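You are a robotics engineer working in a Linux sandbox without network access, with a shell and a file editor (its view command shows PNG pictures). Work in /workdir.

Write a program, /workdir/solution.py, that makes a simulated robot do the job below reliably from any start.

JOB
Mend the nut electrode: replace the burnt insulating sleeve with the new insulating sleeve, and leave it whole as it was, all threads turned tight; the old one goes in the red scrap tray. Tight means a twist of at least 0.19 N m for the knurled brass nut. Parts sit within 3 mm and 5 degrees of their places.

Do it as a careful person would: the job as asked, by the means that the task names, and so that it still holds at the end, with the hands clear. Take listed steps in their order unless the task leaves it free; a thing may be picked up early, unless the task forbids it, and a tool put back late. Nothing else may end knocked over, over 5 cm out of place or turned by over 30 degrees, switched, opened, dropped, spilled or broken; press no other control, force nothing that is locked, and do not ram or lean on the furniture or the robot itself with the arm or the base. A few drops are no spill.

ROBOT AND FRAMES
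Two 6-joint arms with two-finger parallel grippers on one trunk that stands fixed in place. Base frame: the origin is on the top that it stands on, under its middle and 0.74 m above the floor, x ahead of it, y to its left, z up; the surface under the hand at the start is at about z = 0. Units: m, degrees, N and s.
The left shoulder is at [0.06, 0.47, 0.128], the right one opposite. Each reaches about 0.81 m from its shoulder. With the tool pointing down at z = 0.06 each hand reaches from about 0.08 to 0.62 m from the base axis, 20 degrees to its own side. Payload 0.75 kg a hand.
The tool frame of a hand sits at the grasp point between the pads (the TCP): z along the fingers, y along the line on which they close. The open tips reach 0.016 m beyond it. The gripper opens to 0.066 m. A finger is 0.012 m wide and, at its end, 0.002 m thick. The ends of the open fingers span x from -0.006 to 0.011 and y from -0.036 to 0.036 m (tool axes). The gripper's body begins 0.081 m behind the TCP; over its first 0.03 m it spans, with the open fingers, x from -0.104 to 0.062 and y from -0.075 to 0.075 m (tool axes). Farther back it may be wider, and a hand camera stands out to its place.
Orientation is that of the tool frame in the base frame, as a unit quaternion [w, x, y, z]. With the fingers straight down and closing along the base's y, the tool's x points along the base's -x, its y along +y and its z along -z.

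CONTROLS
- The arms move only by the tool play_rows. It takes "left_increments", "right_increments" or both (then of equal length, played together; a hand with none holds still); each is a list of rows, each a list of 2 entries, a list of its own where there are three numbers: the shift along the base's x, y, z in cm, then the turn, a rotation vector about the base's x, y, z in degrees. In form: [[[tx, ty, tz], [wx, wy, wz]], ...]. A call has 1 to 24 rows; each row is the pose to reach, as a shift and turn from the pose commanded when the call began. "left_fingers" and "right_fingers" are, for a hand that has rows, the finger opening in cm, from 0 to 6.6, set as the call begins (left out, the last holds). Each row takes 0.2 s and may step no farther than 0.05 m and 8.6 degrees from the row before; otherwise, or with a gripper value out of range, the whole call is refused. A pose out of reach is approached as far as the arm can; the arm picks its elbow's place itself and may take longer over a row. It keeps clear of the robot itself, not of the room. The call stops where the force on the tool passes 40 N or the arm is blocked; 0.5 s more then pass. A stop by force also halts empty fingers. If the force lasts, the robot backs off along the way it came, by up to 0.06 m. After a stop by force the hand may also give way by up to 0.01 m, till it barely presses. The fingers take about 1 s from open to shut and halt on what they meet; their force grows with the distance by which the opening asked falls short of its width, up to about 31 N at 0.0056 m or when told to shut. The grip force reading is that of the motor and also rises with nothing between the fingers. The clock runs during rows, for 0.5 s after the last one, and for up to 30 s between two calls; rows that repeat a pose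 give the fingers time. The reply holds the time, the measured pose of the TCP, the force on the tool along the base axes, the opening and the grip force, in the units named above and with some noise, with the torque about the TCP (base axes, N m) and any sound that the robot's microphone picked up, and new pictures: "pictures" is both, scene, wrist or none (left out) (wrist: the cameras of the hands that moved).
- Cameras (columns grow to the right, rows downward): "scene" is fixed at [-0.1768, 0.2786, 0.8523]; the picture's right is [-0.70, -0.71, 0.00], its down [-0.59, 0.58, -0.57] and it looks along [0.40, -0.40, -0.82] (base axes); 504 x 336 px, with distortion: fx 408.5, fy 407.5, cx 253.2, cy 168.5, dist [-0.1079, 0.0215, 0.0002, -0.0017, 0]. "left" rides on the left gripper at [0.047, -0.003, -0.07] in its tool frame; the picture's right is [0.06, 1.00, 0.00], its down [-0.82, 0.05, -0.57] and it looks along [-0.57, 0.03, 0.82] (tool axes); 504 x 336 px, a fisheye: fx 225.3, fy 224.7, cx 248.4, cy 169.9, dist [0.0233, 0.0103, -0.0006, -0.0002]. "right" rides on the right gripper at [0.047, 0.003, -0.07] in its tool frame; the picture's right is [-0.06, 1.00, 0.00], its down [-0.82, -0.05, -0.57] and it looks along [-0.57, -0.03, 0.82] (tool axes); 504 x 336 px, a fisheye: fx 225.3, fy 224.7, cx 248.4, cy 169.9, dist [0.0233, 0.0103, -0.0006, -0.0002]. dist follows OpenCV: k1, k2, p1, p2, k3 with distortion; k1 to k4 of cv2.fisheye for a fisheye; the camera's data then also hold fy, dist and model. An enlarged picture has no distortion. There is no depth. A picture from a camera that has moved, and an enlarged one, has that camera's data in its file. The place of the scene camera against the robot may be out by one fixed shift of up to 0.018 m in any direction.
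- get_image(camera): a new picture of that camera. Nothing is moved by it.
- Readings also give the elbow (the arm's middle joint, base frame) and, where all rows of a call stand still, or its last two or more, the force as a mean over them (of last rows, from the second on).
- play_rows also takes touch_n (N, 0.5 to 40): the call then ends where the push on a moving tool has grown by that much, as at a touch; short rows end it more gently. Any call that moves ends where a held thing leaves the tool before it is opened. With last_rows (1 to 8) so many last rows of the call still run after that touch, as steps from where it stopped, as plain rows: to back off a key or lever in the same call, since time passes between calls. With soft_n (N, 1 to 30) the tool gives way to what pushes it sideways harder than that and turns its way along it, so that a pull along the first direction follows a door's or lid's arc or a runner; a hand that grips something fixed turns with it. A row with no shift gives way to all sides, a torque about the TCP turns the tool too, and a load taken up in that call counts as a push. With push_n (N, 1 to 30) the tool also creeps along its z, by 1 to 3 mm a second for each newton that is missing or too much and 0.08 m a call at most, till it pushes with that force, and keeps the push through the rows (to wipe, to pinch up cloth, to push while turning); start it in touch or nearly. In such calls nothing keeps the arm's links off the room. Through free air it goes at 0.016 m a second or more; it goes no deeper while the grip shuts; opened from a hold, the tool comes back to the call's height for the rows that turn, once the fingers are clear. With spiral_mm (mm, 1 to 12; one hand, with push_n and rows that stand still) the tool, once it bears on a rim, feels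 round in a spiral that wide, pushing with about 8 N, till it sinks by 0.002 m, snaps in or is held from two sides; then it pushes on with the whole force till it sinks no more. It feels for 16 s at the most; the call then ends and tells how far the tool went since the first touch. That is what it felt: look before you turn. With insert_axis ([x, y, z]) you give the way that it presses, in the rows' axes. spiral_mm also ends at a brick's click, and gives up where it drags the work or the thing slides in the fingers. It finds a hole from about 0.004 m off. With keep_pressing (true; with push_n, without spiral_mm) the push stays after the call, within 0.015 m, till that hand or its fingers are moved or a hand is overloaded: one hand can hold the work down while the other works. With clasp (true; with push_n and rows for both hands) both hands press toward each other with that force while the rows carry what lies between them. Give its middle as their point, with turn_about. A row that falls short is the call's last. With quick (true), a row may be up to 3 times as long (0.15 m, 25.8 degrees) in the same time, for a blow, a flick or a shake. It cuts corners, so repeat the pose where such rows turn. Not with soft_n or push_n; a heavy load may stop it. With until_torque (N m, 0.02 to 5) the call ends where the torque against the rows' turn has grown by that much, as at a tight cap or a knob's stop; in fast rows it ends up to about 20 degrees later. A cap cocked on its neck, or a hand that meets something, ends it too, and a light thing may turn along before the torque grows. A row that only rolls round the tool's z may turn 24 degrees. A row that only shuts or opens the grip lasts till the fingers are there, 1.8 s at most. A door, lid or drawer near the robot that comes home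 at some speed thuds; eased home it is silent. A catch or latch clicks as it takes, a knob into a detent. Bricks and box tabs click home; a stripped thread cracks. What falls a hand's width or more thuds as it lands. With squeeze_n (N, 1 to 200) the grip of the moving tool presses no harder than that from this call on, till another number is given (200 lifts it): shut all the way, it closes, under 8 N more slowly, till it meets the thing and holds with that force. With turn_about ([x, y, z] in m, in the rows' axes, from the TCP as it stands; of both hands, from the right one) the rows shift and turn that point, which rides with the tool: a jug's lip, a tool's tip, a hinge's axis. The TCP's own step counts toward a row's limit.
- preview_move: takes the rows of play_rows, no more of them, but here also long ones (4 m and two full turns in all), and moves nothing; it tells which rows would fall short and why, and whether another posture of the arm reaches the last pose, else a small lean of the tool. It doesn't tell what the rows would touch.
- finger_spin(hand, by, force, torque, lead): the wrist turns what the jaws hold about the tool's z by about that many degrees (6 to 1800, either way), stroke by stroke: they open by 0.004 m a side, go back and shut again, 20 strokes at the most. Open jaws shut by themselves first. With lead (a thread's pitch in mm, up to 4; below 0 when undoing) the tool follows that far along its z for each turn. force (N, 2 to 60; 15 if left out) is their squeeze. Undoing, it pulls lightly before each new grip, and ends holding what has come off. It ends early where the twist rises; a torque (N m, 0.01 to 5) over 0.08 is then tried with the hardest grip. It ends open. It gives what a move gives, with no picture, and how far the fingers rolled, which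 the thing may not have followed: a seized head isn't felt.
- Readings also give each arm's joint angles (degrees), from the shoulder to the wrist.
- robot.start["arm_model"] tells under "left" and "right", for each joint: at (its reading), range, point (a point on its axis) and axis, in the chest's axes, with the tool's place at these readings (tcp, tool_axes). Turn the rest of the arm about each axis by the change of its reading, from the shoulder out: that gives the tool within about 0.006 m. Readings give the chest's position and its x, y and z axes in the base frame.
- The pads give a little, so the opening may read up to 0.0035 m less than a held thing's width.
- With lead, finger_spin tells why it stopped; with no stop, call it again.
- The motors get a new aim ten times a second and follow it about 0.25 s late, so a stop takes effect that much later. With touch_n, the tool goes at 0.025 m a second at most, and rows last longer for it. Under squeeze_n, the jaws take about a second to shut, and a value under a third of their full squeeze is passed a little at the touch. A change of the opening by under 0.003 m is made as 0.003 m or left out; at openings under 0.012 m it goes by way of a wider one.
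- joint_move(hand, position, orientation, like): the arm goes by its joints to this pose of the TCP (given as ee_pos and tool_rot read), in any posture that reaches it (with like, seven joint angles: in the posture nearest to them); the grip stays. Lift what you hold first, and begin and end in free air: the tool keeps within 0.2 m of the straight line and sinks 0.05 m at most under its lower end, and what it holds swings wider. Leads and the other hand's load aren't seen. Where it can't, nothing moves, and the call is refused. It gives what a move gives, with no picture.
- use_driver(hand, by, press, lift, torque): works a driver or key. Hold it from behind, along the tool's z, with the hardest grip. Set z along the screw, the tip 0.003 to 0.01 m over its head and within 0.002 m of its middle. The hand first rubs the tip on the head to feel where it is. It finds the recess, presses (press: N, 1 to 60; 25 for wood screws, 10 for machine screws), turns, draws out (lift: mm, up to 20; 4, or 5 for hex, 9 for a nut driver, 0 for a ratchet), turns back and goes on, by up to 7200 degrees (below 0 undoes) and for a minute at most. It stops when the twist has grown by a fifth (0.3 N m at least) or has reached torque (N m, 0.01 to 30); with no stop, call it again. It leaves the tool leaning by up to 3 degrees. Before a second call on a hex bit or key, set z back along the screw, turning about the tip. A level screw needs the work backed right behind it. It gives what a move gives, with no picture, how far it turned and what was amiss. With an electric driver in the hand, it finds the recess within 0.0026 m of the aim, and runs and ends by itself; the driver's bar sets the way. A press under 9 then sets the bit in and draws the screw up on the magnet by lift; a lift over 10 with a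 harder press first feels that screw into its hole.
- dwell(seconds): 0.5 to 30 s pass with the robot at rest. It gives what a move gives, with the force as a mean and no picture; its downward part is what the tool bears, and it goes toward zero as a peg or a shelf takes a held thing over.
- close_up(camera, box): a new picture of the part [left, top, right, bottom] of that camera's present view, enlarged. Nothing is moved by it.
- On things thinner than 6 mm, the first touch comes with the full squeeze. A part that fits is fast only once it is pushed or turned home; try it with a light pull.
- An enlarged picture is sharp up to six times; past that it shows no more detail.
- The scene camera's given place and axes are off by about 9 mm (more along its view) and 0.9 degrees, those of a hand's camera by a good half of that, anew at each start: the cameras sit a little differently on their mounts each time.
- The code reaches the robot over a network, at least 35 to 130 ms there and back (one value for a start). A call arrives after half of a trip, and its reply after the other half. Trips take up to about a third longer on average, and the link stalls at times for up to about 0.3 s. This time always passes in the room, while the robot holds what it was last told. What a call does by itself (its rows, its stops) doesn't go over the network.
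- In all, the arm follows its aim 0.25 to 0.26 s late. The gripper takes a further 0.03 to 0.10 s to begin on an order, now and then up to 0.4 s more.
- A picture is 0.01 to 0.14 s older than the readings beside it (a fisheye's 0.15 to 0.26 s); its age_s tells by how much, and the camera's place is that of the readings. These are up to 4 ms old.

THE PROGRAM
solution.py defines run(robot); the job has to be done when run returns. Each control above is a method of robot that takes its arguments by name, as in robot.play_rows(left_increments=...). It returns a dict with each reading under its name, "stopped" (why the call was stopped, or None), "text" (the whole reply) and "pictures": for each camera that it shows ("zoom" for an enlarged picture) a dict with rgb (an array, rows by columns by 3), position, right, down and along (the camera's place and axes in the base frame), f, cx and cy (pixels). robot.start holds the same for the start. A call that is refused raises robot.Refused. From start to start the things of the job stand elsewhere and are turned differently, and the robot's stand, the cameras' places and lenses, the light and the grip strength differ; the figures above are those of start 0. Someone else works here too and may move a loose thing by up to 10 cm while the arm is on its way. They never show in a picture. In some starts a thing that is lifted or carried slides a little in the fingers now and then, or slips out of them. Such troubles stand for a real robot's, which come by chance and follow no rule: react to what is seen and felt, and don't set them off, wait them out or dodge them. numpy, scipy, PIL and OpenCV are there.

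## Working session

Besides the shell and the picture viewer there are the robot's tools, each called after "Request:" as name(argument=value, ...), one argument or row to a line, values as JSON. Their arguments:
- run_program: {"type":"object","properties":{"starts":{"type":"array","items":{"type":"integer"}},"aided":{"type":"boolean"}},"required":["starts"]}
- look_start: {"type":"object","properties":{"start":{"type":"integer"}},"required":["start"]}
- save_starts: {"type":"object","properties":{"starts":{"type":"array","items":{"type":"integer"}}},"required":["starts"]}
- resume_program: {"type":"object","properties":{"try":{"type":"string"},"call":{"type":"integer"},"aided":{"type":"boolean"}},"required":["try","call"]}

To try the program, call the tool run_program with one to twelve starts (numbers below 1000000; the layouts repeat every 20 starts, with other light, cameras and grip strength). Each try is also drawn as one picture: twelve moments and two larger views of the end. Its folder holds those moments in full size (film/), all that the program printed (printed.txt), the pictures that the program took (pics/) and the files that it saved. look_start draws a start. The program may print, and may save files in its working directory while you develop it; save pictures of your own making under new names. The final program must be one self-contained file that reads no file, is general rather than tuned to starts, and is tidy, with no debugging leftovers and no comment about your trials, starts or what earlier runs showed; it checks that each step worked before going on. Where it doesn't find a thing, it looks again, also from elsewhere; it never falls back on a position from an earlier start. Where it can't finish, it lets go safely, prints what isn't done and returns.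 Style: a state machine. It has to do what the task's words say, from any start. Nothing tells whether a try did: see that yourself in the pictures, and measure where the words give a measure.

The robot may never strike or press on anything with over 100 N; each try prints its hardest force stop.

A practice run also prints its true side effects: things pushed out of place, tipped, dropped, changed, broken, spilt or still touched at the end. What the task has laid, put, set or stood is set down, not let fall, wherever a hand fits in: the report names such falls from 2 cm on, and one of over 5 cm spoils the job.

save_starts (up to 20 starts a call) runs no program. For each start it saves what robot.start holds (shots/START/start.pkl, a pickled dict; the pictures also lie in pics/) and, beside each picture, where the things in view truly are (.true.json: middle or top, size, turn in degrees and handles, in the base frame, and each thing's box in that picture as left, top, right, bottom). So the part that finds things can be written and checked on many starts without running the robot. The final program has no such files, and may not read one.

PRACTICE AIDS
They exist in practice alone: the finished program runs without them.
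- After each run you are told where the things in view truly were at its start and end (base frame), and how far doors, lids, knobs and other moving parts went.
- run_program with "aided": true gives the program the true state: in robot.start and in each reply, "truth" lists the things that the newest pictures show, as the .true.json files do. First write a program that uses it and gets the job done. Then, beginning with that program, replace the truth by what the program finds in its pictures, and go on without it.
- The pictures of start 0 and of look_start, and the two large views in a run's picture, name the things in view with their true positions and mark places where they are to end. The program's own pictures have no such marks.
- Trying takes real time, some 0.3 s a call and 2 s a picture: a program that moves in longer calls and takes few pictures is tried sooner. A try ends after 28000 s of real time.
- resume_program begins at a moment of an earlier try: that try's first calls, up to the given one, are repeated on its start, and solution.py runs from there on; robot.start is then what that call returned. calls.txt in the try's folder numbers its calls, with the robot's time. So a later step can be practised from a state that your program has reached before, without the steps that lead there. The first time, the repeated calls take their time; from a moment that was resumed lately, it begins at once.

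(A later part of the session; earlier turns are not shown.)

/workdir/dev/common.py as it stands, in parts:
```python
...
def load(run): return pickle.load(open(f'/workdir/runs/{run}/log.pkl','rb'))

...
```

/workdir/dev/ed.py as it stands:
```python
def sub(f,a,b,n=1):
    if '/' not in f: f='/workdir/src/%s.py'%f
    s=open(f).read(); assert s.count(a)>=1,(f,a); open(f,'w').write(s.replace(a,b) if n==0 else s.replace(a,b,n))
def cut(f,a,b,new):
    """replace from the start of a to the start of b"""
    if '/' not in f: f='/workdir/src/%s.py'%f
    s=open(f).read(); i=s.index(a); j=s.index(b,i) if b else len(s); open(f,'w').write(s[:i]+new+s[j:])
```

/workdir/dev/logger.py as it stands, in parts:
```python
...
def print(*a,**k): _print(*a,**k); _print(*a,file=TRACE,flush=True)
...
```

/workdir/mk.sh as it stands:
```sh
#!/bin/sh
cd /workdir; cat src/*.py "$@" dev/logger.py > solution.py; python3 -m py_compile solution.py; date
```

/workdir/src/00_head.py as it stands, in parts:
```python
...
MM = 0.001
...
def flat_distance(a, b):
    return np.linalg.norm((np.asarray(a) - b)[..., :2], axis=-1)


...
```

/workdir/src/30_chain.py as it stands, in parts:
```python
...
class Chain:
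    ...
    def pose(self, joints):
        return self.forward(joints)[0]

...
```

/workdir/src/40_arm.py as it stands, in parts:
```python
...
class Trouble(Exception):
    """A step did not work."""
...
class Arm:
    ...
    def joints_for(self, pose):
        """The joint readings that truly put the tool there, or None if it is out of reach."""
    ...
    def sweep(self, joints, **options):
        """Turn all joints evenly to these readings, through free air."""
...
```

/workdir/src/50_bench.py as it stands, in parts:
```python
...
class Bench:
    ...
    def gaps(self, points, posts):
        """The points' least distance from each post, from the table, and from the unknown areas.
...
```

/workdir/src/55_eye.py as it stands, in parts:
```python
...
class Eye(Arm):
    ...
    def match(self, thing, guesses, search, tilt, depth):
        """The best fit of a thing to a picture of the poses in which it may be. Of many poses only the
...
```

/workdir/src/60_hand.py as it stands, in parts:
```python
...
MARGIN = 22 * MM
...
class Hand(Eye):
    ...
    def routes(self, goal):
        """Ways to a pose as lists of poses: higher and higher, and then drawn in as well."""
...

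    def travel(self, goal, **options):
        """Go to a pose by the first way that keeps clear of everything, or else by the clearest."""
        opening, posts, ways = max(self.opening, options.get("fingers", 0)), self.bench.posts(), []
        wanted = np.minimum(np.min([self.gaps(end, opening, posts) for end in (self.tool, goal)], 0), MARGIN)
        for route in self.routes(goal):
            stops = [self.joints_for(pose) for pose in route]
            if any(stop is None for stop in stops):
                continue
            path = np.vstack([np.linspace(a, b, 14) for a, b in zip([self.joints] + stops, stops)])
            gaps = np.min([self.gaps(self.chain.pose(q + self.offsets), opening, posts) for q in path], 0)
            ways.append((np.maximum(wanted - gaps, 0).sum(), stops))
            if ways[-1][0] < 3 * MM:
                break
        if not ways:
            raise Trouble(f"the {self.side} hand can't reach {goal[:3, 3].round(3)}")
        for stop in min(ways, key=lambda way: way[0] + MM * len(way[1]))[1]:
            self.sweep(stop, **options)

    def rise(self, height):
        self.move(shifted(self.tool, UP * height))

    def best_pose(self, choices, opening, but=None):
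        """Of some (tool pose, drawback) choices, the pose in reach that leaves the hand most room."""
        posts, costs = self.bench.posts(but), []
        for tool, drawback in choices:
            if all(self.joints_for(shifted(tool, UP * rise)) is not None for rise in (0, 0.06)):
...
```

```bash
cd /workdir && grep -v "scrap tray\|plate\|roll\|NOT see" runs/031_start173/trace.txt | sed 's/  */ /g' | cut -c1-140 | head -48; python3 - <<'EOF'
exec(open('/workdir/dev/obs.py').read())
L=load('031_start173'); last=None
for i,(n,k,r,p) in enumerate(L):
    for t in r.get('truth',[]):
        if t['name']=='leaflet' and t['centre']!=last: last=t['centre']; print(i+351,t['centre'],t['size'],t['yaw'],p.get('state'))
EOF
```

```text
 351 == pick_up guide pin t=484
 351 heading -147 twist -79 tilt 0 gap -10 room gap 13 at [189. 145. 19.]
 356 see guide pin 0.77 [-0.32 -1.97 1.83] lean 88.9 at [225.05 166.52 8.39] T [0.204, 0.156] z-0.003 tilt 90 yaw 123.0
 360 glide False 3 miss [ 0.81 -1.26 17.49] push 13.0
pick_up: the fingers met something on the way down to the guide pin
 360 == recover guide pin t=495
 363 == pick_up guide pin t=501
 363 heading -147 twist -78 tilt 0 gap -7 room gap 19 at [183. 139. 21.]
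 368 see guide pin 0.78 [-0.03 0.39 0.17] lean 89.3 at [225.02 166.91 8.56] T [0.204, 0.156] z-0.003 tilt 90 yaw 123.0
 372 glide False 3 miss [ 0.84 -0.39 17.68] push 12.9
pick_up: the fingers met something on the way down to the guide pin
 372 == recover guide pin t=508
 375 == pick_up guide pin t=511
 375 heading -147 twist -84 tilt 0 gap 6 room gap -9 at [214. 160. 20.]
 380 see guide pin 0.80 [0.81 0.16 1.9 ] lean 90.9 at [225.83 167.08 10.46] T [0.204, 0.156] z-0.003 tilt 90 yaw 123.0
 388 glide True 7 miss [ 0.11 1.09 -0.06] push 2.5
 389 shut guide pin 10.5 hold [12.65 0. 10.39] askew -92 j [ 63. 10. 121. 1. 48. -85.]
 390 == park guide pin t=525
 390 heading -82 twist -71 tilt 2 gap 131 room gap 75 at [312. 418. 20.]
 394 see guide pin held 0.81 [-0.1 0.71 0.46] lean 89.3 at [309.96 432.73 79.9 ] T [0.312, 0.405] z0.064 tilt 89 yaw -167.0
 395 heading 66 twist 72 tilt 1 gap 189 room gap 108 at [315. 442. 19.]
 403 glide False 6 miss [ 0.5 -1.38 12.9 ] push 13.8
 407 see guide pin 0.75 [0.95 1.89 2.09] lean 89.8 at [311.45 430.51 11.91] T [0.32, 0.457] z-0.002 tilt 90 yaw -22.0
 407 == pick_up guide pin t=549
 407 heading -112 twist -112 tilt 45 gap 266 room gap 75 at [328. 473. 23.]
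 415 see guide pin 0.84 [ 0.22 2.84 -1.14] lean 90.4 at [311.66 433.35 10.77] T [0.32, 0.457] z-0.002 tilt 90 yaw -22.0
 422 glide True 6 miss [-0.68 0.19 0.02] push 1.0
 423 shut guide pin 7.4 hold [-24.6 0. 40.14] askew 44 j [ -23. 20. 121. 31. 77. -155.]
 424 == holster guide pin t=574
 424 heading -177 twist -104 tilt 44 gap -13 room gap 65 at [158. 158. 50.]
 429 heading -177 twist -104 tilt 44 gap -13 room gap 65 at [158. 158. 50.]
 431 see guide pin held 0.78 [ 0.28 0.01 -0.99] lean 1.9 at [168.34 158.79 41.38] T [0.173, 0.162] z0.04 tilt 2 yaw -8.0
 432 see pin holder 0.80 [-3.46 -2.25 0.61] lean 0.2 at [164.65 157.75 0.61] T [0.168, 0.162] z0.0 tilt 0 yaw -89.0
 441 glide False 9 miss [ 0.01 0.95 12.26] push 7.5
 445 see guide pin 0.79 [-0.22 0.06 1.27] lean 0.2 at [164.44 158.76 5.27] T [0.168, 0.163] z0.004 tilt 0 yaw -7.0
 445 == pick_up guide pin t=600
 445 heading -71 twist 0 tilt 0 gap 19 room gap 42 at [166. 155. 55.]
 451 see guide pin 0.78 [ 1.45 -0.35 1.48] lean 0.2 at [165.89 158.41 5.48] T [0.168, 0.163] z0.004 tilt 0 yaw -7.0
 460 glide True 9 miss [-0.22 -0.44 0.17] push 2.3
 461 shut guide pin 7.4 hold [ 2.4 0. 51.41] askew 0 j [ 71. 4. 121. 0. 54. -2.]
 467 glide True 6 miss [-0.61 0.65 -0.76] push -2.0
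 468 see guide pin held 0.87 [0.27 0.23 1.15] lean 0.9 at [165.54 159.29 24.99] T [0.168, 0.163] z0.023 tilt 1 yaw -7.0
 469 == fit guide pin t=626
 469 heading -79 twist -0 tilt 0 gap -2 room gap 107 at [147. 14. 118.]
 473 see guide pin held 0.88 [-0.1 0.06 0.05] lean 0.1 at [146.6 16.98 110.45] T [0.151, 0.02] z0.11 tilt 0 yaw -15.0
 485 glide False 12 miss [ 0.71 -0.29 12.15] push 10.6
 489 see guide pin 0.92 [ 0.67 -0.22 0.53] lean 0.2 at [146.97 16.68 68.53] T [0.15, 0.02] z0.068 tilt 0 yaw -16.0
 489 == pick_up copper head t=646
351 [0.341, 0.07, 0.133] [0.42, 0.193, 0.265] -86.0 None
392 [0.365, 0.091, 0.133] [0.42, 0.193, 0.265] -93.0 park
```

```bash
cd /workdir && cat > /tmp/e5.py <<'EOF'
exec(open('/workdir/dev/ed.py').read())
cut('60_hand','    def travel(','    def rise(','''    def travel(self, goal, **options):
        """Go to a pose by the first way that keeps clear of everything, or else by the clearest.
        The room that is lacking at its ends may be lacking near them only."""
        opening, posts, ways = max(self.opening, options.get("fingers", 0)), self.bench.posts(), []
        ends = self.tool, goal
        at_ends = np.minimum(np.min([self.gaps(end, opening, posts) for end in ends], 0), MARGIN)
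        for route in self.routes(goal):
            stops = [self.joints_for(pose) for pose in route]
            if any(stop is None for stop in stops):
                continue
            lacks = np.zeros(len(at_ends))
            for joints in np.vstack([np.linspace(a, b, 14) for a, b in zip([self.joints] + stops, stops)]):
                tool = self.chain.pose(joints + self.offsets)
                away = min(flat_distance(tool[:3, 3], end[:3, 3]) for end in ends)
                wanted = np.maximum(at_ends, np.minimum(at_ends + 0.3 * away, MARGIN / 2))
                lacks = np.maximum(lacks, wanted - self.gaps(tool, opening, posts))
            ways.append((lacks.sum(), stops))
            if lacks.sum() < 3 * MM:
                break
        if not ways:
            raise Trouble(f"the {self.side} hand can't reach {goal[:3, 3].round(3)}")
        for stop in min(ways, key=lambda way: way[0] + MM * len(way[1]))[1]:
            self.sweep(stop, **options)

''')
EOF
python3 /tmp/e5.py; awk 'length>110' src/*.py; ./mk.sh
```

```text
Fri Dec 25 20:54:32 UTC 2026
```

Request:
run_program(
  starts=[193,194,195,196,197,198,199,200,201,205,207,212],
  aided=true,
)

```text
start 193: the program ran to its end; ended at 850 s after 684 calls; force stops 0; side effects: none; picture: runs/034_start193/film.png
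truly, at the start (base frame, m): new insulating sleeve middle [0.035, 0.114, 0.019], turned -56.0 degrees; black guide pin middle [0.15, 0.02, 0.096], turned -90.0 degrees; copper head middle [0.15, 0.02, 0.087], turned -90.0 degrees; white spatter ring middle [0.15, 0.02, 0.087], turned -90.0 degrees; knurled brass nut middle [0.15, 0.02, 0.07], turned -90.0 degrees; scrap top [0.107, -0.156, 0.004], turned -115.0 degrees; leaflet middle [0.341, 0.07, 0.133], turned -86.0 degrees; pin holder middle [0.17, 0.16, 0.011], turned -90.0 degrees; red scrap tray middle [0.107, -0.156, 0.015], turned -115.0 degrees
truly, at the end (base frame, m): black guide pin middle [0.15, 0.02, 0.096], turned -89.0 degrees; copper head middle [0.15, 0.02, 0.087], turned -88.0 degrees; white spatter ring middle [0.15, 0.02, 0.087], turned 57.0 degrees; knurled brass nut middle [0.15, 0.02, 0.07], turned -128.0 degrees; burnt insulating sleeve middle [0.11, -0.154, 0.023], turned -88.0 degrees; scrap top [0.107, -0.156, 0.004], turned -115.0 degrees; leaflet middle [0.341, 0.07, 0.133], turned -86.0 degrees; pin holder middle [0.17, 0.161, 0.011], turned -90.0 degrees
The electrode is mended.
real time 842

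start 194: the program ran to its end; ended at 800 s after 674 calls; force stops 0; side effects: none; picture: runs/034_start194/film.png
truly, at the start (base frame, m): new insulating sleeve middle [0.082, 0.006, 0.019], turned -145.0 degrees; black guide pin middle [0.3, -0.03, 0.096], turned -90.0 degrees; copper head middle [0.3, -0.03, 0.087], turned -90.0 degrees; white spatter ring middle [0.3, -0.03, 0.087], turned -90.0 degrees; knurled brass nut middle [0.3, -0.03, 0.07], turned -90.0 degrees; scrap top [0.202, -0.185, 0.004], turned -93.0 degrees; pin holder middle [0.32, 0.11, 0.011], turned -90.0 degrees; red scrap tray middle [0.202, -0.185, 0.015], turned -93.0 degrees; leaflet middle [0.512, -0.008, 0.133], turned -93.0 degrees
truly, at the end (base frame, m): black guide pin middle [0.3, -0.03, 0.096], turned -94.0 degrees; copper head middle [0.3, -0.03, 0.087], turned -88.0 degrees; white spatter ring middle [0.3, -0.031, 0.087], turned -93.0 degrees; knurled brass nut middle [0.3, -0.03, 0.07], turned -91.0 degrees; burnt insulating sleeve middle [0.192, -0.189, 0.023], turned -84.0 degrees; scrap top [0.202, -0.184, 0.004], turned -93.0 degrees; red scrap tray middle [0.202, -0.184, 0.015], turned -93.0 degrees; pin holder middle [0.32, 0.109, 0.011], turned -89.0 degrees; leaflet middle [0.512, -0.008, 0.133], turned -93.0 degrees
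The electrode is mended.
real time 730

start 195: the program ran to its end; ended at 805 s after 682 calls; force stops 0; side effects: none; picture: runs/034_start195/film.png
truly, at the start (base frame, m): new insulating sleeve middle [0.15, -0.052, 0.019], turned -7.0 degrees; black guide pin middle [0.25, 0.02, 0.096], turned -90.0 degrees; copper head middle [0.25, 0.02, 0.087], turned -90.0 degrees; white spatter ring middle [0.25, 0.02, 0.087], turned -90.0 degrees; knurled brass nut middle [0.25, 0.02, 0.07], turned -90.0 degrees; scrap top [0.177, -0.234, 0.004], turned -104.0 degrees; leaflet middle [0.412, -0.026, 0.133], turned -88.0 degrees; pin holder middle [0.27, 0.16, 0.011], turned -90.0 degrees; red scrap tray middle [0.177, -0.234, 0.015], turned -104.0 degrees
truly, at the end (base frame, m): black guide pin middle [0.249, 0.02, 0.096], turned -86.0 degrees; copper head middle [0.25, 0.02, 0.087], turned 2.0 degrees; white spatter ring middle [0.249, 0.02, 0.087], turned -87.0 degrees; knurled brass nut middle [0.25, 0.02, 0.07], turned -98.0 degrees; burnt insulating sleeve middle [0.186, -0.208, 0.023], turned -96.0 degrees; scrap top [0.177, -0.234, 0.004], turned -104.0 degrees; pin holder middle [0.271, 0.16, 0.011], turned -90.0 degrees; red scrap tray middle [0.177, -0.234, 0.015], turned -104.0 degrees; leaflet middle [0.412, -0.026, 0.133], turned -88.0 degrees
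The electrode is mended.
real time 726

start 196: the program ran to its end; ended at 793 s after 669 calls; force stops 0; side effects: none; picture: runs/034_start196/film.png
truly, at the start (base frame, m): new insulating sleeve middle [0.198, 0.091, 0.019], turned 109.0 degrees; black guide pin middle [0.25, -0.03, 0.096], turned -90.0 degrees; copper head middle [0.25, -0.03, 0.087], turned -90.0 degrees; white spatter ring middle [0.25, -0.03, 0.087], turned -90.0 degrees; knurled brass nut middle [0.25, -0.03, 0.07], turned -90.0 degrees; scrap top [0.274, -0.344, 0.004], turned -75.0 degrees; leaflet middle [0.421, 0.015, 0.133], turned -86.0 degrees; pin holder middle [0.27, 0.11, 0.011], turned -90.0 degrees; red scrap tray middle [0.274, -0.344, 0.015], turned -75.0 degrees
truly, at the end (base frame, m): new insulating sleeve middle [0.25, -0.03, 0.069], turned 110.0 degrees; black guide pin middle [0.25, -0.03, 0.096], turned -88.0 degrees; copper head middle [0.25, -0.03, 0.087], turned -90.0 degrees; white spatter ring middle [0.25, -0.03, 0.087], turned -92.0 degrees; knurled brass nut middle [0.25, -0.03, 0.07], turned -92.0 degrees; burnt insulating sleeve middle [0.297, -0.331, 0.023], turned -127.0 degrees; scrap top [0.274, -0.344, 0.004], turned -74.0 degrees; red scrap tray middle [0.274, -0.344, 0.015], turned -74.0 degrees; leaflet middle [0.421, 0.015, 0.133], turned -86.0 degrees; pin holder middle [0.272, 0.108, 0.011], turned -90.0 degrees
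The electrode is mended.
real time 755

start 197: the program ran to its end; ended at 813 s after 658 calls; force stops 0; side effects: none; picture: runs/034_start197/film.png
truly, at the start (base frame, m): new insulating sleeve middle [0.129, -0.052, 0.019], turned -131.0 degrees; black guide pin middle [0.3, 0.02, 0.096], turned -90.0 degrees; copper head middle [0.3, 0.02, 0.087], turned -90.0 degrees; white spatter ring middle [0.3, 0.02, 0.087], turned -90.0 degrees; knurled brass nut middle [0.3, 0.02, 0.07], turned -90.0 degrees; scrap top [0.39, -0.249, 0.004], turned -88.0 degrees; leaflet middle [0.484, 0.128, 0.133], turned -98.0 degrees; pin holder middle [0.32, 0.16, 0.011], turned -90.0 degrees; red scrap tray middle [0.39, -0.249, 0.015], turned -88.0 degrees
truly, at the end (base frame, m): black guide pin middle [0.3, 0.02, 0.096], turned -90.0 degrees; copper head middle [0.3, 0.021, 0.087], turned -104.0 degrees; white spatter ring middle [0.3, 0.021, 0.087], turned -90.0 degrees; knurled brass nut middle [0.3, 0.02, 0.07], turned -104.0 degrees; burnt insulating sleeve middle [0.391, -0.25, 0.023], turned -121.0 degrees; scrap top [0.39, -0.249, 0.004], turned -88.0 degrees; red scrap tray middle [0.39, -0.249, 0.015], turned -88.0 degrees; leaflet middle [0.484, 0.128, 0.133], turned -98.0 degrees; pin holder middle [0.32, 0.16, 0.011], turned -90.0 degrees
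The electrode is mended.
real time 734

start 198: the program ran to its end; ended at 861 s after 684 calls; force stops 0; side effects: none; picture: runs/034_start198/film.png
truly, at the start (base frame, m): new insulating sleeve middle [0.195, 0.114, 0.019], turned -115.0 degrees; black guide pin middle [0.3, -0.03, 0.096], turned -90.0 degrees; copper head middle [0.3, -0.03, 0.087], turned -90.0 degrees; white spatter ring middle [0.3, -0.03, 0.087], turned -90.0 degrees; knurled brass nut middle [0.3, -0.03, 0.07], turned -90.0 degrees; scrap top [0.17, -0.26, 0.004], turned -95.0 degrees; pin holder middle [0.32, 0.11, 0.011], turned -90.0 degrees; red scrap tray middle [0.17, -0.26, 0.015], turned -95.0 degrees; leaflet middle [0.524, -0.07, 0.133], turned -98.0 degrees
truly, at the end (base frame, m): new insulating sleeve middle [0.3, -0.03, 0.069], turned -121.0 degrees; black guide pin middle [0.3, -0.03, 0.096], turned -101.0 degrees; copper head middle [0.3, -0.03, 0.087], turned -100.0 degrees; white spatter ring middle [0.3, -0.031, 0.087], turned -59.0 degrees; knurled brass nut middle [0.3, -0.03, 0.07], turned -98.0 degrees; burnt insulating sleeve middle [0.17, -0.226, 0.023], turned -86.0 degrees; scrap top [0.17, -0.26, 0.004], turned -95.0 degrees; leaflet middle [0.524, -0.07, 0.133], turned -98.0 degrees; red scrap tray middle [0.17, -0.26, 0.015], turned -95.0 degrees; pin holder middle [0.32, 0.109, 0.011], turned -90.0 degrees
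The electrode is mended.
real time 773

start 199: the program ran to its end; ended at 837 s after 683 calls; force stops 0; side effects: none; picture: runs/034_start199/film.png
truly, at the start (base frame, m): new insulating sleeve middle [0.249, 0.05, 0.019], turned 38.0 degrees; black guide pin middle [0.25, -0.03, 0.096], turned -90.0 degrees; copper head middle [0.25, -0.03, 0.087], turned -90.0 degrees; white spatter ring middle [0.25, -0.03, 0.087], turned -90.0 degrees; knurled brass nut middle [0.25, -0.03, 0.07], turned -90.0 degrees; scrap top [0.141, -0.277, 0.004], turned -98.0 degrees; leaflet middle [0.473, 0.026, 0.133], turned -94.0 degrees; pin holder middle [0.27, 0.11, 0.011], turned -90.0 degrees; red scrap tray middle [0.141, -0.277, 0.015], turned -98.0 degrees
truly, at the end (base frame, m): black guide pin middle [0.25, -0.03, 0.096], turned -87.0 degrees; copper head middle [0.251, -0.03, 0.087], turned -91.0 degrees; white spatter ring middle [0.251, -0.029, 0.087], turned -96.0 degrees; knurled brass nut middle [0.25, -0.03, 0.07], turned 117.0 degrees; burnt insulating sleeve middle [0.145, -0.255, 0.023], turned -91.0 degrees; scrap top [0.141, -0.277, 0.004], turned -98.0 degrees; red scrap tray middle [0.141, -0.277, 0.015], turned -98.0 degrees; leaflet middle [0.473, 0.026, 0.133], turned -94.0 degrees; pin holder middle [0.27, 0.11, 0.011], turned -90.0 degrees
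The electrode is mended.
real time 764

start 200: the program ran to its end; ended at 827 s after 689 calls; force stops 0; side effects: none; picture: runs/034_start200/film.png
truly, at the start (base frame, m): new insulating sleeve middle [0.189, 0.099, 0.019], turned -161.0 degrees; black guide pin middle [0.25, 0.02, 0.096], turned -90.0 degrees; copper head middle [0.25, 0.02, 0.087], turned -90.0 degrees; white spatter ring middle [0.25, 0.02, 0.087], turned -90.0 degrees; knurled brass nut middle [0.25, 0.02, 0.07], turned -90.0 degrees; scrap top [0.162, -0.273, 0.004], turned -72.0 degrees; leaflet middle [0.476, 0.051, 0.133], turned -93.0 degrees; pin holder middle [0.27, 0.16, 0.011], turned -90.0 degrees; red scrap tray middle [0.162, -0.273, 0.015], turned -72.0 degrees
truly, at the end (base frame, m): black guide pin middle [0.25, 0.02, 0.096], turned -94.0 degrees; copper head middle [0.25, 0.02, 0.087], turned -100.0 degrees; white spatter ring middle [0.25, 0.02, 0.087], turned -91.0 degrees; knurled brass nut middle [0.25, 0.02, 0.07], turned -120.0 degrees; burnt insulating sleeve middle [0.171, -0.242, 0.023], turned -97.0 degrees; scrap top [0.162, -0.273, 0.004], turned -72.0 degrees; pin holder middle [0.271, 0.16, 0.011], turned -90.0 degrees; red scrap tray middle [0.162, -0.273, 0.015], turned -72.0 degrees; leaflet middle [0.476, 0.051, 0.133], turned -93.0 degrees
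The electrode is mended.
real time 820

start 201: the program ran to its end; ended at 830 s after 687 calls; force stops 0; side effects: none; picture: runs/034_start201/film.png
truly, at the start (base frame, m): new insulating sleeve middle [0.206, 0.153, 0.019], turned 129.0 degrees; black guide pin middle [0.3, -0.03, 0.096], turned -90.0 degrees; copper head middle [0.3, -0.03, 0.087], turned -90.0 degrees; white spatter ring middle [0.3, -0.03, 0.087], turned -90.0 degrees; knurled brass nut middle [0.3, -0.03, 0.07], turned -90.0 degrees; scrap top [0.208, -0.194, 0.004], turned -93.0 degrees; pin holder middle [0.32, 0.11, 0.011], turned -90.0 degrees; red scrap tray middle [0.208, -0.194, 0.015], turned -93.0 degrees; leaflet middle [0.515, 0.068, 0.133], turned -81.0 degrees
truly, at the end (base frame, m): black guide pin middle [0.3, -0.03, 0.096], turned -85.0 degrees; copper head middle [0.3, -0.03, 0.087], turned -90.0 degrees; white spatter ring middle [0.299, -0.03, 0.087], turned -92.0 degrees; knurled brass nut middle [0.3, -0.03, 0.07], turned -83.0 degrees; burnt insulating sleeve middle [0.2, -0.204, 0.023], turned -90.0 degrees; scrap top [0.208, -0.194, 0.004], turned -93.0 degrees; leaflet middle [0.515, 0.068, 0.133], turned -81.0 degrees; red scrap tray middle [0.208, -0.194, 0.015], turned -93.0 degrees; pin holder middle [0.32, 0.109, 0.011], turned -90.0 degrees
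The electrode is mended.
real time 796

start 205: the program ran to its end; ended at 791 s after 669 calls; force stops 0; side effects: none; picture: runs/034_start205/film.png
truly, at the start (base frame, m): new insulating sleeve middle [0.092, 0.22, 0.019], turned 130.0 degrees; black guide pin middle [0.25, 0.02, 0.096], turned -90.0 degrees; copper head middle [0.25, 0.02, 0.087], turned -90.0 degrees; white spatter ring middle [0.25, 0.02, 0.087], turned -90.0 degrees; knurled brass nut middle [0.25, 0.02, 0.07], turned -90.0 degrees; scrap top [0.218, -0.134, 0.004], turned -98.0 degrees; leaflet middle [0.42, -0.007, 0.133], turned -94.0 degrees; pin holder middle [0.27, 0.16, 0.011], turned -90.0 degrees; red scrap tray middle [0.218, -0.134, 0.015], turned -98.0 degrees
truly, at the end (base frame, m): black guide pin middle [0.25, 0.02, 0.096], turned -88.0 degrees; copper head middle [0.25, 0.02, 0.087], turned -48.0 degrees; white spatter ring middle [0.249, 0.02, 0.087], turned -59.0 degrees; knurled brass nut middle [0.25, 0.02, 0.07], turned -89.0 degrees; burnt insulating sleeve middle [0.215, -0.132, 0.023], turned -94.0 degrees; scrap top [0.219, -0.134, 0.004], turned -98.0 degrees; pin holder middle [0.27, 0.16, 0.011], turned -90.0 degrees; red scrap tray middle [0.219, -0.134, 0.015], turned -98.0 degrees; leaflet middle [0.42, -0.007, 0.133], turned -94.0 degrees
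The electrode is mended.
real time 788

start 207: the program ran to its end; ended at 848 s after 709 calls; force stops 0; side effects: none; picture: runs/034_start207/film.png
truly, at the start (base frame, m): new insulating sleeve middle [0.105, 0.043, 0.019], turned -129.0 degrees; black guide pin middle [0.2, 0.02, 0.096], turned -90.0 degrees; copper head middle [0.2, 0.02, 0.087], turned -90.0 degrees; white spatter ring middle [0.2, 0.02, 0.087], turned -90.0 degrees; knurled brass nut middle [0.2, 0.02, 0.07], turned -90.0 degrees; scrap top [0.147, -0.287, 0.004], turned -115.0 degrees; leaflet middle [0.439, 0.082, 0.133], turned -87.0 degrees; pin holder middle [0.22, 0.16, 0.011], turned -90.0 degrees; red scrap tray middle [0.147, -0.287, 0.015], turned -115.0 degrees
truly, at the end (base frame, m): black guide pin middle [0.2, 0.02, 0.096], turned -92.0 degrees; copper head middle [0.2, 0.02, 0.087], turned -87.0 degrees; white spatter ring middle [0.2, 0.02, 0.087], turned -179.0 degrees; knurled brass nut middle [0.2, 0.02, 0.07], turned -95.0 degrees; burnt insulating sleeve middle [0.158, -0.258, 0.023], turned -98.0 degrees; scrap top [0.148, -0.286, 0.004], turned -115.0 degrees; leaflet middle [0.439, 0.082, 0.133], turned -87.0 degrees; red scrap tray middle [0.148, -0.286, 0.015], turned -115.0 degrees; pin holder middle [0.22, 0.159, 0.011], turned -90.0 degrees
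fit: the left hand was stopped: stopped in row 3 (left hand): the held thing left the tool; the commanded pose is now the measured one
The electrode is mended.
real time 810

start 212: the program ran to its end; ended at 796 s after 683 calls; force stops 0; side effects: none; picture: runs/034_start212/film.png
truly, at the start (base frame, m): new insulating sleeve middle [0.327, 0.039, 0.019], turned 58.0 degrees; black guide pin middle [0.25, 0.02, 0.096], turned -90.0 degrees; copper head middle [0.25, 0.02, 0.087], turned -90.0 degrees; white spatter ring middle [0.25, 0.02, 0.087], turned -90.0 degrees; knurled brass nut middle [0.25, 0.02, 0.07], turned -90.0 degrees; scrap top [0.272, -0.207, 0.004], turned -96.0 degrees; red scrap tray middle [0.272, -0.207, 0.015], turned -96.0 degrees; pin holder middle [0.27, 0.16, 0.011], turned -90.0 degrees; leaflet middle [0.479, 0.115, 0.133], turned -86.0 degrees
truly, at the end (base frame, m): black guide pin middle [0.251, 0.02, 0.096], turned -86.0 degrees; copper head middle [0.251, 0.02, 0.087], turned -87.0 degrees; white spatter ring middle [0.25, 0.02, 0.087], turned -90.0 degrees; knurled brass nut middle [0.25, 0.02, 0.07], turned -108.0 degrees; burnt insulating sleeve middle [0.271, -0.206, 0.023], turned -107.0 degrees; scrap top [0.272, -0.207, 0.004], turned -96.0 degrees; leaflet middle [0.479, 0.115, 0.133], turned -86.0 degrees; red scrap tray middle [0.272, -0.207, 0.015], turned -96.0 degrees; pin holder middle [0.271, 0.16, 0.011], turned -90.0 degrees
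The electrode is mended.
real time 745
```

```bash
cd /workdir; grep -B5 -A14 "^fit: the left" runs/034_start207/trace.txt | grep -v "scrap tray\|plate" | sed 's/  */ /g; s/; the comm.*//' | cut -c1-140; cat > dev/st.py <<'EOF'
import re,sys,glob,collections,numpy as np
S=collections.defaultdict(list); wide=[]
for f in sorted(glob.glob('/workdir/runs/%s/trace.txt'%sys.argv[1])):
    st=''
    for l in open(f):
        m=re.match(r'\s*(\d+) == (\w+)',l)
        if m: st=m[2]
        m=re.match(r'\s*(\d+)\s+(NOT )?see (\w+ \w+) (held)? ?(-?\d\.\d\d)(\(\S+\))? (n\d+)?',l)
        if m:
            if not m[2]: S[m[3],m[4] or ''].append((float(m[5]),f.split('/')[-2][-3:]+':'+m[1],st))
            if m[7] and int(m[7][1:])>12 and st!='search': wide.append((f.split('/')[-2][-3:],m[1],st,m[3],m[5]))
        m=re.match(r'\s*(\d+)\s+(plate|fingers) \w+ (\d\.\d\d)',l)
        if m: S[m[2],''].append((float(m[3]),f.split('/')[-2][-3:]+':'+m[1],st))
        if 'WIGGLE' in l: wide.append((f.split('/')[-2][-3:],l.strip()))
for k,v in sorted(S.items()):
    v.sort(); print(k,len(v),'med',v[len(v)//2][0],v[:3])
print(wide)
EOF
python3 dev/st.py '034_*'; python3 dev/h1.py '034_*' | cut -c1-160 | head -20
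```

```text
 640 glide True 6 miss [0.38 0.28 0. ] push 2.2
 641 shut spatter ring 49.2 hold [ 2.36 0. 19.54] askew 0 j [ 78. 12. 118. -3. 49. -61.]
 642 == fit spatter ring t=752
 642 heading -74 twist -0 tilt 0 gap 4 room gap 131 at [191. 15. 100.]
 642 ! ['stopped in row 3 (left hand): the held thing left the tool
fit: the left hand was stopped: stopped in row 3 (left hand): the held thing left the tool
 643 == recover spatter ring t=754
 648 == search spatter ring t=762
 651 NOT see spatter ring -0.17(0.35) n280 [ 3.72 4.48 -3.73] lean 15.0 at [193.38 19.25 76.59] T [0.131, 0.176] z0.0 tilt 0 yaw -153.0
 655 NOT see pin holder 0.18 n1 [-3.9 -7.84 -0.91] lean 0.1 at [118.49 167.13 -0.91] T [0.22, 0.159] z0.0 tilt 0 yaw -90.0
 656 see spatter ring 0.92 n282 [ 0.77 -0.57 -0.79] lean 1.3 at [123.4 174.1 -0.79] T [0.131, 0.176] z0.0 tilt 0 yaw -153.0
 656 found spatter ring [123.4 174.1 0. ] was False T [0.131, 0.176] z0.0 tilt 0 yaw -153.0
 656 == pick_up spatter ring t=774
 656 heading -48 twist 30 tilt 0 gap 36 room gap 122 at [126. 172. 20.]
 660 see spatter ring 0.95 [ 0.47 0.11 -0.35] lean 0.3 at [123.87 174.21 -0.35] T [0.131, 0.176] z0.0 tilt 0 yaw -153.0
 666 glide True 6 miss [0.18 0.49 0.38] push 1.9
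 667 shut spatter ring 49.2 hold [ 3.32 0. 20.36] askew 0 j [ 78. 5. 128. -3. 47. 30.]
 668 == fit spatter ring t=792
 668 heading -74 twist 0 tilt 0 gap 4 room gap 131 at [191. 13. 100.]
('brass nut', '') 72 med 0.74 [(0.63, '197:422', 'pick_up'), (0.65, '197:463', 'tighten'), (0.65, '197:89', 'unscrew')]
('brass nut', 'held') 49 med 0.73 [(0.62, '201:165', 'lift_clear'), (0.64, '197:150', 'lift_clear'), (0.65, '197:140', 'lift_clear')]
('burnt sleeve', '') 25 med 0.89 [(0.49, '196:662', 'search'), (0.74, '198:266', 'take_off'), (0.74, '201:280', 'take_off')]
('burnt sleeve', 'held') 24 med 0.84 [(0.7, '197:284', 'scrap'), (0.7, '201:297', 'lift_clear'), (0.73, '193:295', 'lift_clear')]
('copper head', '') 48 med 0.84 [(0.65, '201:439', 'fit'), (0.67, '195:423', 'fit'), (0.67, '201:188', 'take_off')]
('copper head', 'held') 48 med 0.87 [(0.69, '201:212', 'lift_clear'), (0.71, '201:198', 'lift_clear'), (0.72, '201:216', 'park')]
('fingers', '') 24 med 1.0 [(0.93, '207:33', 'calibrate'), (0.97, '193:33', 'calibrate'), (0.97, '201:12', 'calibrate')]
('guide pin', '') 48 med 0.91 [(0.72, '197:339', 'pick_up'), (0.77, '197:257', 'holster'), (0.78, '198:348', 'pick_up')]
('guide pin', 'held') 63 med 0.88 [(0.78, '197:226', 'lift_clear'), (0.78, '199:240', 'lift_clear'), (0.81, '195:236', 'lift_clear')]
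('new sleeve', '') 45 med 0.87 [(0.46, '201:47', 'calibrate'), (0.74, '200:45', 'calibrate'), (0.75, '195:25', 'calibrate')]
('new sleeve', 'held') 12 med 0.96 [(0.91, '198:323', 'fit'), (0.91, '199:328', 'fit'), (0.92, '205:328', 'fit')]
('pin holder', '') 28 med 0.92 [(0.77, '197:240', 'holster'), (0.83, '195:22', 'calibrate'), (0.84, '197:243', 'holster')]
('plate', '') 220 med 0.95 [(0.17, '207:36', 'calibrate'), (0.25, '207:37', 'calibrate'), (0.25, '207:38', 'calibrate')]
('spatter ring', '') 51 med 0.96 [(0.87, '201:647', 'pick_up'), (0.88, '197:615', 'pick_up'), (0.91, '201:51', 'take_off')]
('spatter ring', 'held') 48 med 0.96 [(0.88, '197:60', 'lift_clear'), (0.89, '201:659', 'fit'), (0.89, '201:68', 'lift_clear')]
[('193', '76', 'park', 'spatter ring', '0.96'), ('198', '466    WIGGLE 0.8 sank 8.3 push -0.6')]
034_start193 73 park spatter ring slid [-3.4  1.8  7.5] tilt 0 -> 1 z 0.122 open 49.0 t 114.5
034_start193 217 park copper head slid [0.  0.4 2.5] tilt 1 -> 0 z 0.085 open 25.6 t 315.2
034_start193 335 fit new sleeve slid [-0.5  0.8 -2.4] tilt 0 -> 1 z 0.091 open 16.7 t 456.8
034_start193 450 fit brass nut slid [-0.2 -0.5 -2.3] tilt 0 -> 0 z 0.145 open 42.6 t 579.2
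034_start198 469 fit brass nut slid [-1.3 -0.3  0.2] tilt 3 -> 0 z 0.066 open 41.9 t 607.4
034_start205 326 fit new sleeve slid [-3.5 -2.1 -2.3] tilt 1 -> 0 z 0.093 open 16.9 t 413.9
```

```bash
cd /workdir && cp -r src dev/old/src_034 && wc -l src/*.py && cat src/00_head.py src/10_shapes.py src/15_models.py
```

```text
  106 src/00_head.py
  117 src/10_shapes.py
   83 src/15_models.py
  198 src/20_vision.py
   91 src/25_scan.py
   64 src/30_chain.py
  267 src/40_arm.py
  129 src/50_bench.py
  221 src/55_eye.py
  255 src/60_hand.py
  375 src/70_job.py
 1906 total
"""Mend the nut electrode: take it apart, swap the burnt sleeve for the new one, and rebuild it.

Things are found by colour and measured by fitting their shapes to enlarged hand-camera pictures.
The electrode's base plate serves to calibrate each arm. A state machine picks the next step
from what is known to be where, and every step is checked by sight or by feel.
"""

from collections import Counter

import cv2
import numpy as np
from scipy.spatial import ConvexHull
from scipy.spatial.transform import Rotation

MM = 0.001
DEG = np.pi / 180
UP = np.array([0.0, 0.0, 1.0])


# ---------------------------------------------------------------- rigid motions

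def frame(place=(0, 0, 0), axes=None):
    pose = np.eye(4)
    pose[:3, 3] = place
    if axes is not None:
        pose[:3, :3] = axes
    return pose


def turn(vector):
    return Rotation.from_rotvec(vector).as_matrix()


def turn_vector(axes):
    return Rotation.from_matrix(axes).as_rotvec()


def inverse(pose):
    return frame(-pose[:3, :3].T @ pose[:3, 3], pose[:3, :3].T)


def carry(pose, points):
    return np.asarray(points, float) @ pose[:3, :3].T + pose[:3, 3]


def shifted(pose, shift):
    return frame(pose[:3, 3] + shift, pose[:3, :3])


def nudged(pose, step):
    """The pose after a shift and a turn about its own origin, both in the outer axes."""
    return frame(pose[:3, 3] + step[:3], turn(step[3:]) @ pose[:3, :3])


def swung(pose, pivot, vector):
    """The pose after a turn about a point."""
    return frame(pivot, turn(vector)) @ shifted(pose, -pivot)


def step_between(start, end):
    return np.r_[end[:3, 3] - start[:3, 3], turn_vector(end[:3, :3] @ start[:3, :3].T)]


def unit(vectors):
    return vectors / (np.linalg.norm(vectors, axis=-1, keepdims=True) + 1e-12)


def swing(a, b):
    """The smallest rotation that takes direction a to direction b."""
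    axis = np.cross(a, b)
    return turn(unit(axis) * np.arctan2(np.linalg.norm(axis), np.dot(a, b)))


def lean(pose):
    return np.arccos(np.clip(pose[2, 2], -1, 1))


def upright(pose):
    return lean(pose) < 7 * DEG


def straightened(pose, height):
    """A pose that is nearly upright, set straight at that height; any other as it is."""
    return frame(np.r_[pose[:2, 3], height]) if upright(pose) else pose


def bearing(direction):
    return np.arctan2(direction[1], direction[0])


def level(angle):
    """The level direction with this heading."""
    return np.array([np.cos(angle), np.sin(angle), 0.0])


def flat_distance(a, b):
    return np.linalg.norm((np.asarray(a) - b)[..., :2], axis=-1)


def circle(radius, count=12):
    angles = np.arange(count) * 2 * np.pi / count
    return radius * np.c_[np.cos(angles), np.sin(angles), np.zeros(count)]


def drum(radius, bottom, top):
    return np.vstack([circle(radius) + UP * z for z in (bottom, top)])

# ---------------------------------------------------------------- solid shapes

class Lathe:
    """A solid of revolution. Its profile runs anticlockwise through (radius, height) in mm;
    a third entry of 0 marks a corner that shows no edge."""

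    def __init__(self, profile, at=(0, 0)):
        self.a = np.array([p[:2] for p in profile], float) * MM
        self.b = np.roll(self.a, -1, axis=0)
        self.crisp = [p[0] > 0 and (len(p) < 3 or bool(p[2])) for p in profile]
        self.normal = unit((self.b - self.a)[:, ::-1] * [1, -1])
        self.at = np.array([at[0], at[1], 0.0]) * MM

    def outline(self, eye, spacing):
        """Points on its edges and silhouette, their tangents, and the way out of the solid."""
        eye = eye - self.at
        pieces = []
        for i, (a, b) in enumerate(zip(self.a, self.b)):
            if self.crisp[i]:
                count = max(16, int(2 * np.pi * a[0] / spacing))
                angle = np.arange(count) * 2 * np.pi / count
                radial = np.c_[np.cos(angle), np.sin(angle), np.zeros(count)]
                out = unit(self.normal[i] + self.normal[i - 1])
                pieces.append((radial * a[0] + UP * a[1], np.cross(UP, radial),
                               radial * out[0] + UP * out[1]))
            nr, nz = self.normal[i]
            count = int(np.linalg.norm(b - a) / spacing)
            if nr > 0.3 and count:
                cosine = (nr * a[0] + nz * (a[1] - eye[2])) / (nr * np.hypot(*eye[:2]) + 1e-12)
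                for side in (1, -1) if abs(cosine) < 1 else ():
                    angle = np.arctan2(eye[1], eye[0]) + side * np.arccos(cosine)
                    basis = np.array([[np.cos(angle), np.sin(angle), 0], UP])
                    along = (np.arange(count)[:, None] + 0.5) / count
                    pieces.append(((a + along * (b - a)) @ basis,
                                   np.tile(unit(b - a) @ basis, (count, 1)),
                                   np.tile(self.normal[i] @ basis, (count, 1))))
        points, tangents, outward = (np.vstack(p) for p in zip(*pieces))
        return points + self.at, tangents, outward

    def hides(self, eye, points):
        eye = eye - self.at
        ray = points - self.at - eye
        hidden = np.zeros(len(points), bool)
        flat2 = ray[:, 0] ** 2 + ray[:, 1] ** 2
        flat1 = ray[:, :2] @ eye[:2]
        flat0 = eye[:2] @ eye[:2]
        with np.errstate(all="ignore"):
            for (r0, z0), (r1, z1) in zip(self.a, self.b):
                if abs(z1 - z0) < 1e-5:
                    t = (z0 - eye[2]) / ray[:, 2]
                    radius = np.sqrt(flat2 * t * t + 2 * flat1 * t + flat0)
                    hidden |= (t > 0) & (t < 1) & (radius >= min(r0, r1)) & (radius <= max(r0, r1))
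                elif max(r0, r1) > 0:
                    slope = (r1 - r0) / (z1 - z0)
                    base, rate = r0 + slope * (eye[2] - z0), slope * ray[:, 2]
                    qa, qb, qc = flat2 - rate ** 2, flat1 - base * rate, flat0 - base ** 2
                    root = np.sqrt(qb * qb - qa * qc)
                    for t in ((-qb - root) / qa, (-qb + root) / qa):
                        z = eye[2] + t * ray[:, 2]
                        hidden |= (t > 0) & (t < 1) & (z >= min(z0, z1)) & (z <= max(z0, z1))
        return hidden


class Block:
    """A convex solid, given by its corners in mm and by the index pairs of the edges it shows.
    With a rounding it is that much bigger, and only its silhouette counts."""

    def __init__(self, corners, edges=(), rounding=0.0):
        self.corners = np.array(corners, float) * MM
        self.faces = ConvexHull(self.corners).equations
        self.edges = edges
        self.rounding = rounding * MM

    def outline(self, eye, spacing):
        pieces = [(np.zeros((0, 3)),) * 3]
        for i, j in self.edges:
            a, b = self.corners[i], self.corners[j]
            touching = self.faces[np.abs(self.faces @ np.r_[(a + b) / 2, 1]) < 1e-6]
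            out = unit(touching[:, :3].sum(0))
            if self.rounding:
                facing = touching @ np.r_[eye, 1] > 0
                if facing.all() or not facing.any():
                    continue
                grazed = unit(np.cross(b - a, eye - a))
                out = grazed * np.sign(grazed @ out)
            count = max(2, int(np.linalg.norm(b - a) / spacing))
            along = 0.05 + 0.9 * (np.arange(count)[:, None] + 0.5) / count
            pieces.append((a + along * (b - a) + out * self.rounding,
                           np.tile(unit(b - a), (count, 1)), np.tile(out, (count, 1))))
        return tuple(np.vstack(p) for p in zip(*pieces))

    def hides(self, eye, points):
        start = self.faces @ np.r_[eye, 1]
        rate = (points - eye) @ self.faces[:, :3].T
        with np.errstate(all="ignore"):
            t = -start / rate
        enter = np.where(rate < 0, t, 0).max(1)
        leave = np.where(rate >= 0, t, 1).min(1)
        return np.maximum(enter, 0) < np.minimum(leave, 1)


def prism(polygon, bottom, top, levels=(0, 1), rounding=0.0):
    n = len(polygon)
    corners = [(x, y, z) for z in (bottom, top) for x, y in polygon]
    edges = [(k * n + i, k * n + (i + 1) % n) for k in levels for i in range(n)]
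    return Block(corners, edges, rounding)


def hexagon(radius, start, at=(0, 0)):
    angles = (start + 60 * np.arange(6)) * DEG
    return np.c_[np.cos(angles), np.sin(angles)] * radius + at


def rectangle(x, y):
    return [(x, y), (-x, y), (-x, -y), (x, -y)]


# ---------------------------------------------------------------- the things of the job (mm)

def base_shapes():
    shapes = [prism(rectangle(42.4, 57.5), 2.5, 10.3, rounding=2.5),
              prism(hexagon(25.9, 0), 12, 25.4, levels=(1,)),
              Lathe([(0, 25.4), (19.9, 25.4, 0), (19.9, 50.1), (16.7, 50.1, 0), (16.7, 69), (15.7, 70, 0),
                     (10.6, 70, 0), (9.8, 69.2), (9.8, 50, 0), (0, 50)])]
    for at in rectangle(34, 49):
        shapes += [Lathe([(0, 12), (4.73, 12, 0), (4.73, 14.9), (4, 15.4, 0), (0, 15.4)], at),
                   prism(hexagon(2.26, 0, at), 14.4, 15.42, levels=(1,))]
    return shapes


def finger_shapes(opening):
    corners = np.array([(8.7, 0, 16.4), (-1.2, 0, 16.4), (8.7, 1.5, 16.4), (15.3, 20.7, -22),
                        (-15.3, 3.9, -22), (15.3, 3.9, -22), (-1.2, 1.5, 16.4), (-15.3, 19, -22)])
    corners[:, 1] += opening / MM / 2
    return [Block(corners * [1, side, 1], [(0, 1), (0, 2), (2, 3), (1, 4)]) for side in (1, -1)]


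def hand_points(opening):
    """Points on the fingers, the camera, the gripper's body and the wrist (tool frame)."""
    half = opening / MM / 2
    fingers = [(x, side * (half + y), z) for side in (1, -1) for z, width, y in
               ((16, 8, 2), (-3, 12, 12), (-22, 15, 21), (-50, 20, 32)) for x in (-width, width)]
    camera = [(x, y, -60) for x in (40, 65) for y in (-22, 0, 22)]
    body = [(x, y, -81) for x in np.linspace(-104, 62, 8) for y in np.linspace(-75, 75, 7)]
    return np.vstack([fingers, camera, body, drum(60, -140, -200)]) * MM


BASE = base_shapes()
BODY_TOP = 70 * MM
PLATE = np.array([45, 60, 12]) * MM
TRAY_INSIDE = np.array([57, 57, 4]) * MM
HOLDER_FLOOR = 4 * MM
THREAD_PITCH = 1.5 * MM
THREAD_LENGTH = 6 * MM

RING = [(14.1, 1.2, 0), (14.8, 0), (25.2, 0, 0), (26.15, 1), (26.15, 12.1), (25.2, 13.1, 0),
        (15.1, 13.1), (14.1, 12.1, 0)]
NUT = [(17.35, 1), (18.2, 0, 0), (21.2, 0, 0), (22.25, 1), (22.25, 19), (21.55, 20), (14.95, 20.1),
       (14.2, 19.3), (14.2, 13.3), (17.35, 13.3, 0)]
HEAD = [(9.55, 0.8), (10.35, 0, 0), (15.6, 0), (16.35, 1), (16.35, 3.25), (13.6, 3.25, 0), (13.6, 33.2),
        (12.75, 34.1), (5.8, 34.1), (5.5, 33.3, 0), (5.5, 25, 0), (9.55, 25, 0)]
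PIN = [(0, 0), (5, 0, 0), (6.05, 1.1), (6.05, 19.8, 0), (9, 19.8), (9, 25.35), (4.5, 25.35, 0),
       (4.5, 49.7, 0), (2, 55.9), (0, 55.9)]
NEW_SLEEVE = [(6.4, 0, 0), (9.07, 0.5), (9.07, 37), (7.2, 37.8), (6.4, 37.3, 0)]
OLD_SLEEVE = [(6.4, 0, 0), (9, 0.5), (9, 37.2), (8.2, 38, 0), (7.1, 38, 0), (6.35, 37.3)]
HOLDER = [(0, 0), (22, 0), (22, 4), (16, 4), (16, 20.6), (6.7, 20.6), (6.7, 4, 0), (0, 4)]
TRAY = [(0, 0), (72, 0), (72, 30), (70, 30), (70, 4), (0, 4)]


class Thing:
    """A loose, roughly round thing, and how far (degrees) it can tip till it looks the same again.
    A part of the electrode also has (in mm) the height of its seat, the height above its foot
    at which it is pinched, its width there, and the depth of any knurl."""

    def __init__(self, name, colour, profile, tips=0, seat=0, pinch=0, width=0, knurl=0):
        self.name, self.colour, self.tips = name, colour, tips
        self.shapes = [Lathe(profile)]
        self.radius, self.height = self.shapes[0].a.max(0)
        self.seat, self.pinch, self.width, self.knurl = np.array([seat, pinch, width, knurl]) * MM
        self.middle = UP * self.height / 2
        self.pose = None

    def outline(self, margin=0.0):
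        return drum(self.radius + margin, 0, self.height)

    def span(self, pose):
        """The heights of its lowest and highest points."""
        heights = carry(pose, self.outline())[:, 2]
        return heights.min(), heights.max()

    def tilted(self, pose, most):
        """The pose leant every way about the middle, in steps of 9 degrees up to so many."""
        return [swung(pose, carry(pose, self.middle), pose[:3, :3] @ vector)
                for angle in np.arange(0, most + 1, 9) * DEG
                for vector in circle(angle, int(40 * np.sin(angle)) + 1)]

    def rests(self, most):
        """Its poses on the ground at leans up to so many degrees, with its middle over the origin."""
        return [shifted(pose, -UP * self.span(pose)[0]) for pose in self.tilted(frame(), most)]
```

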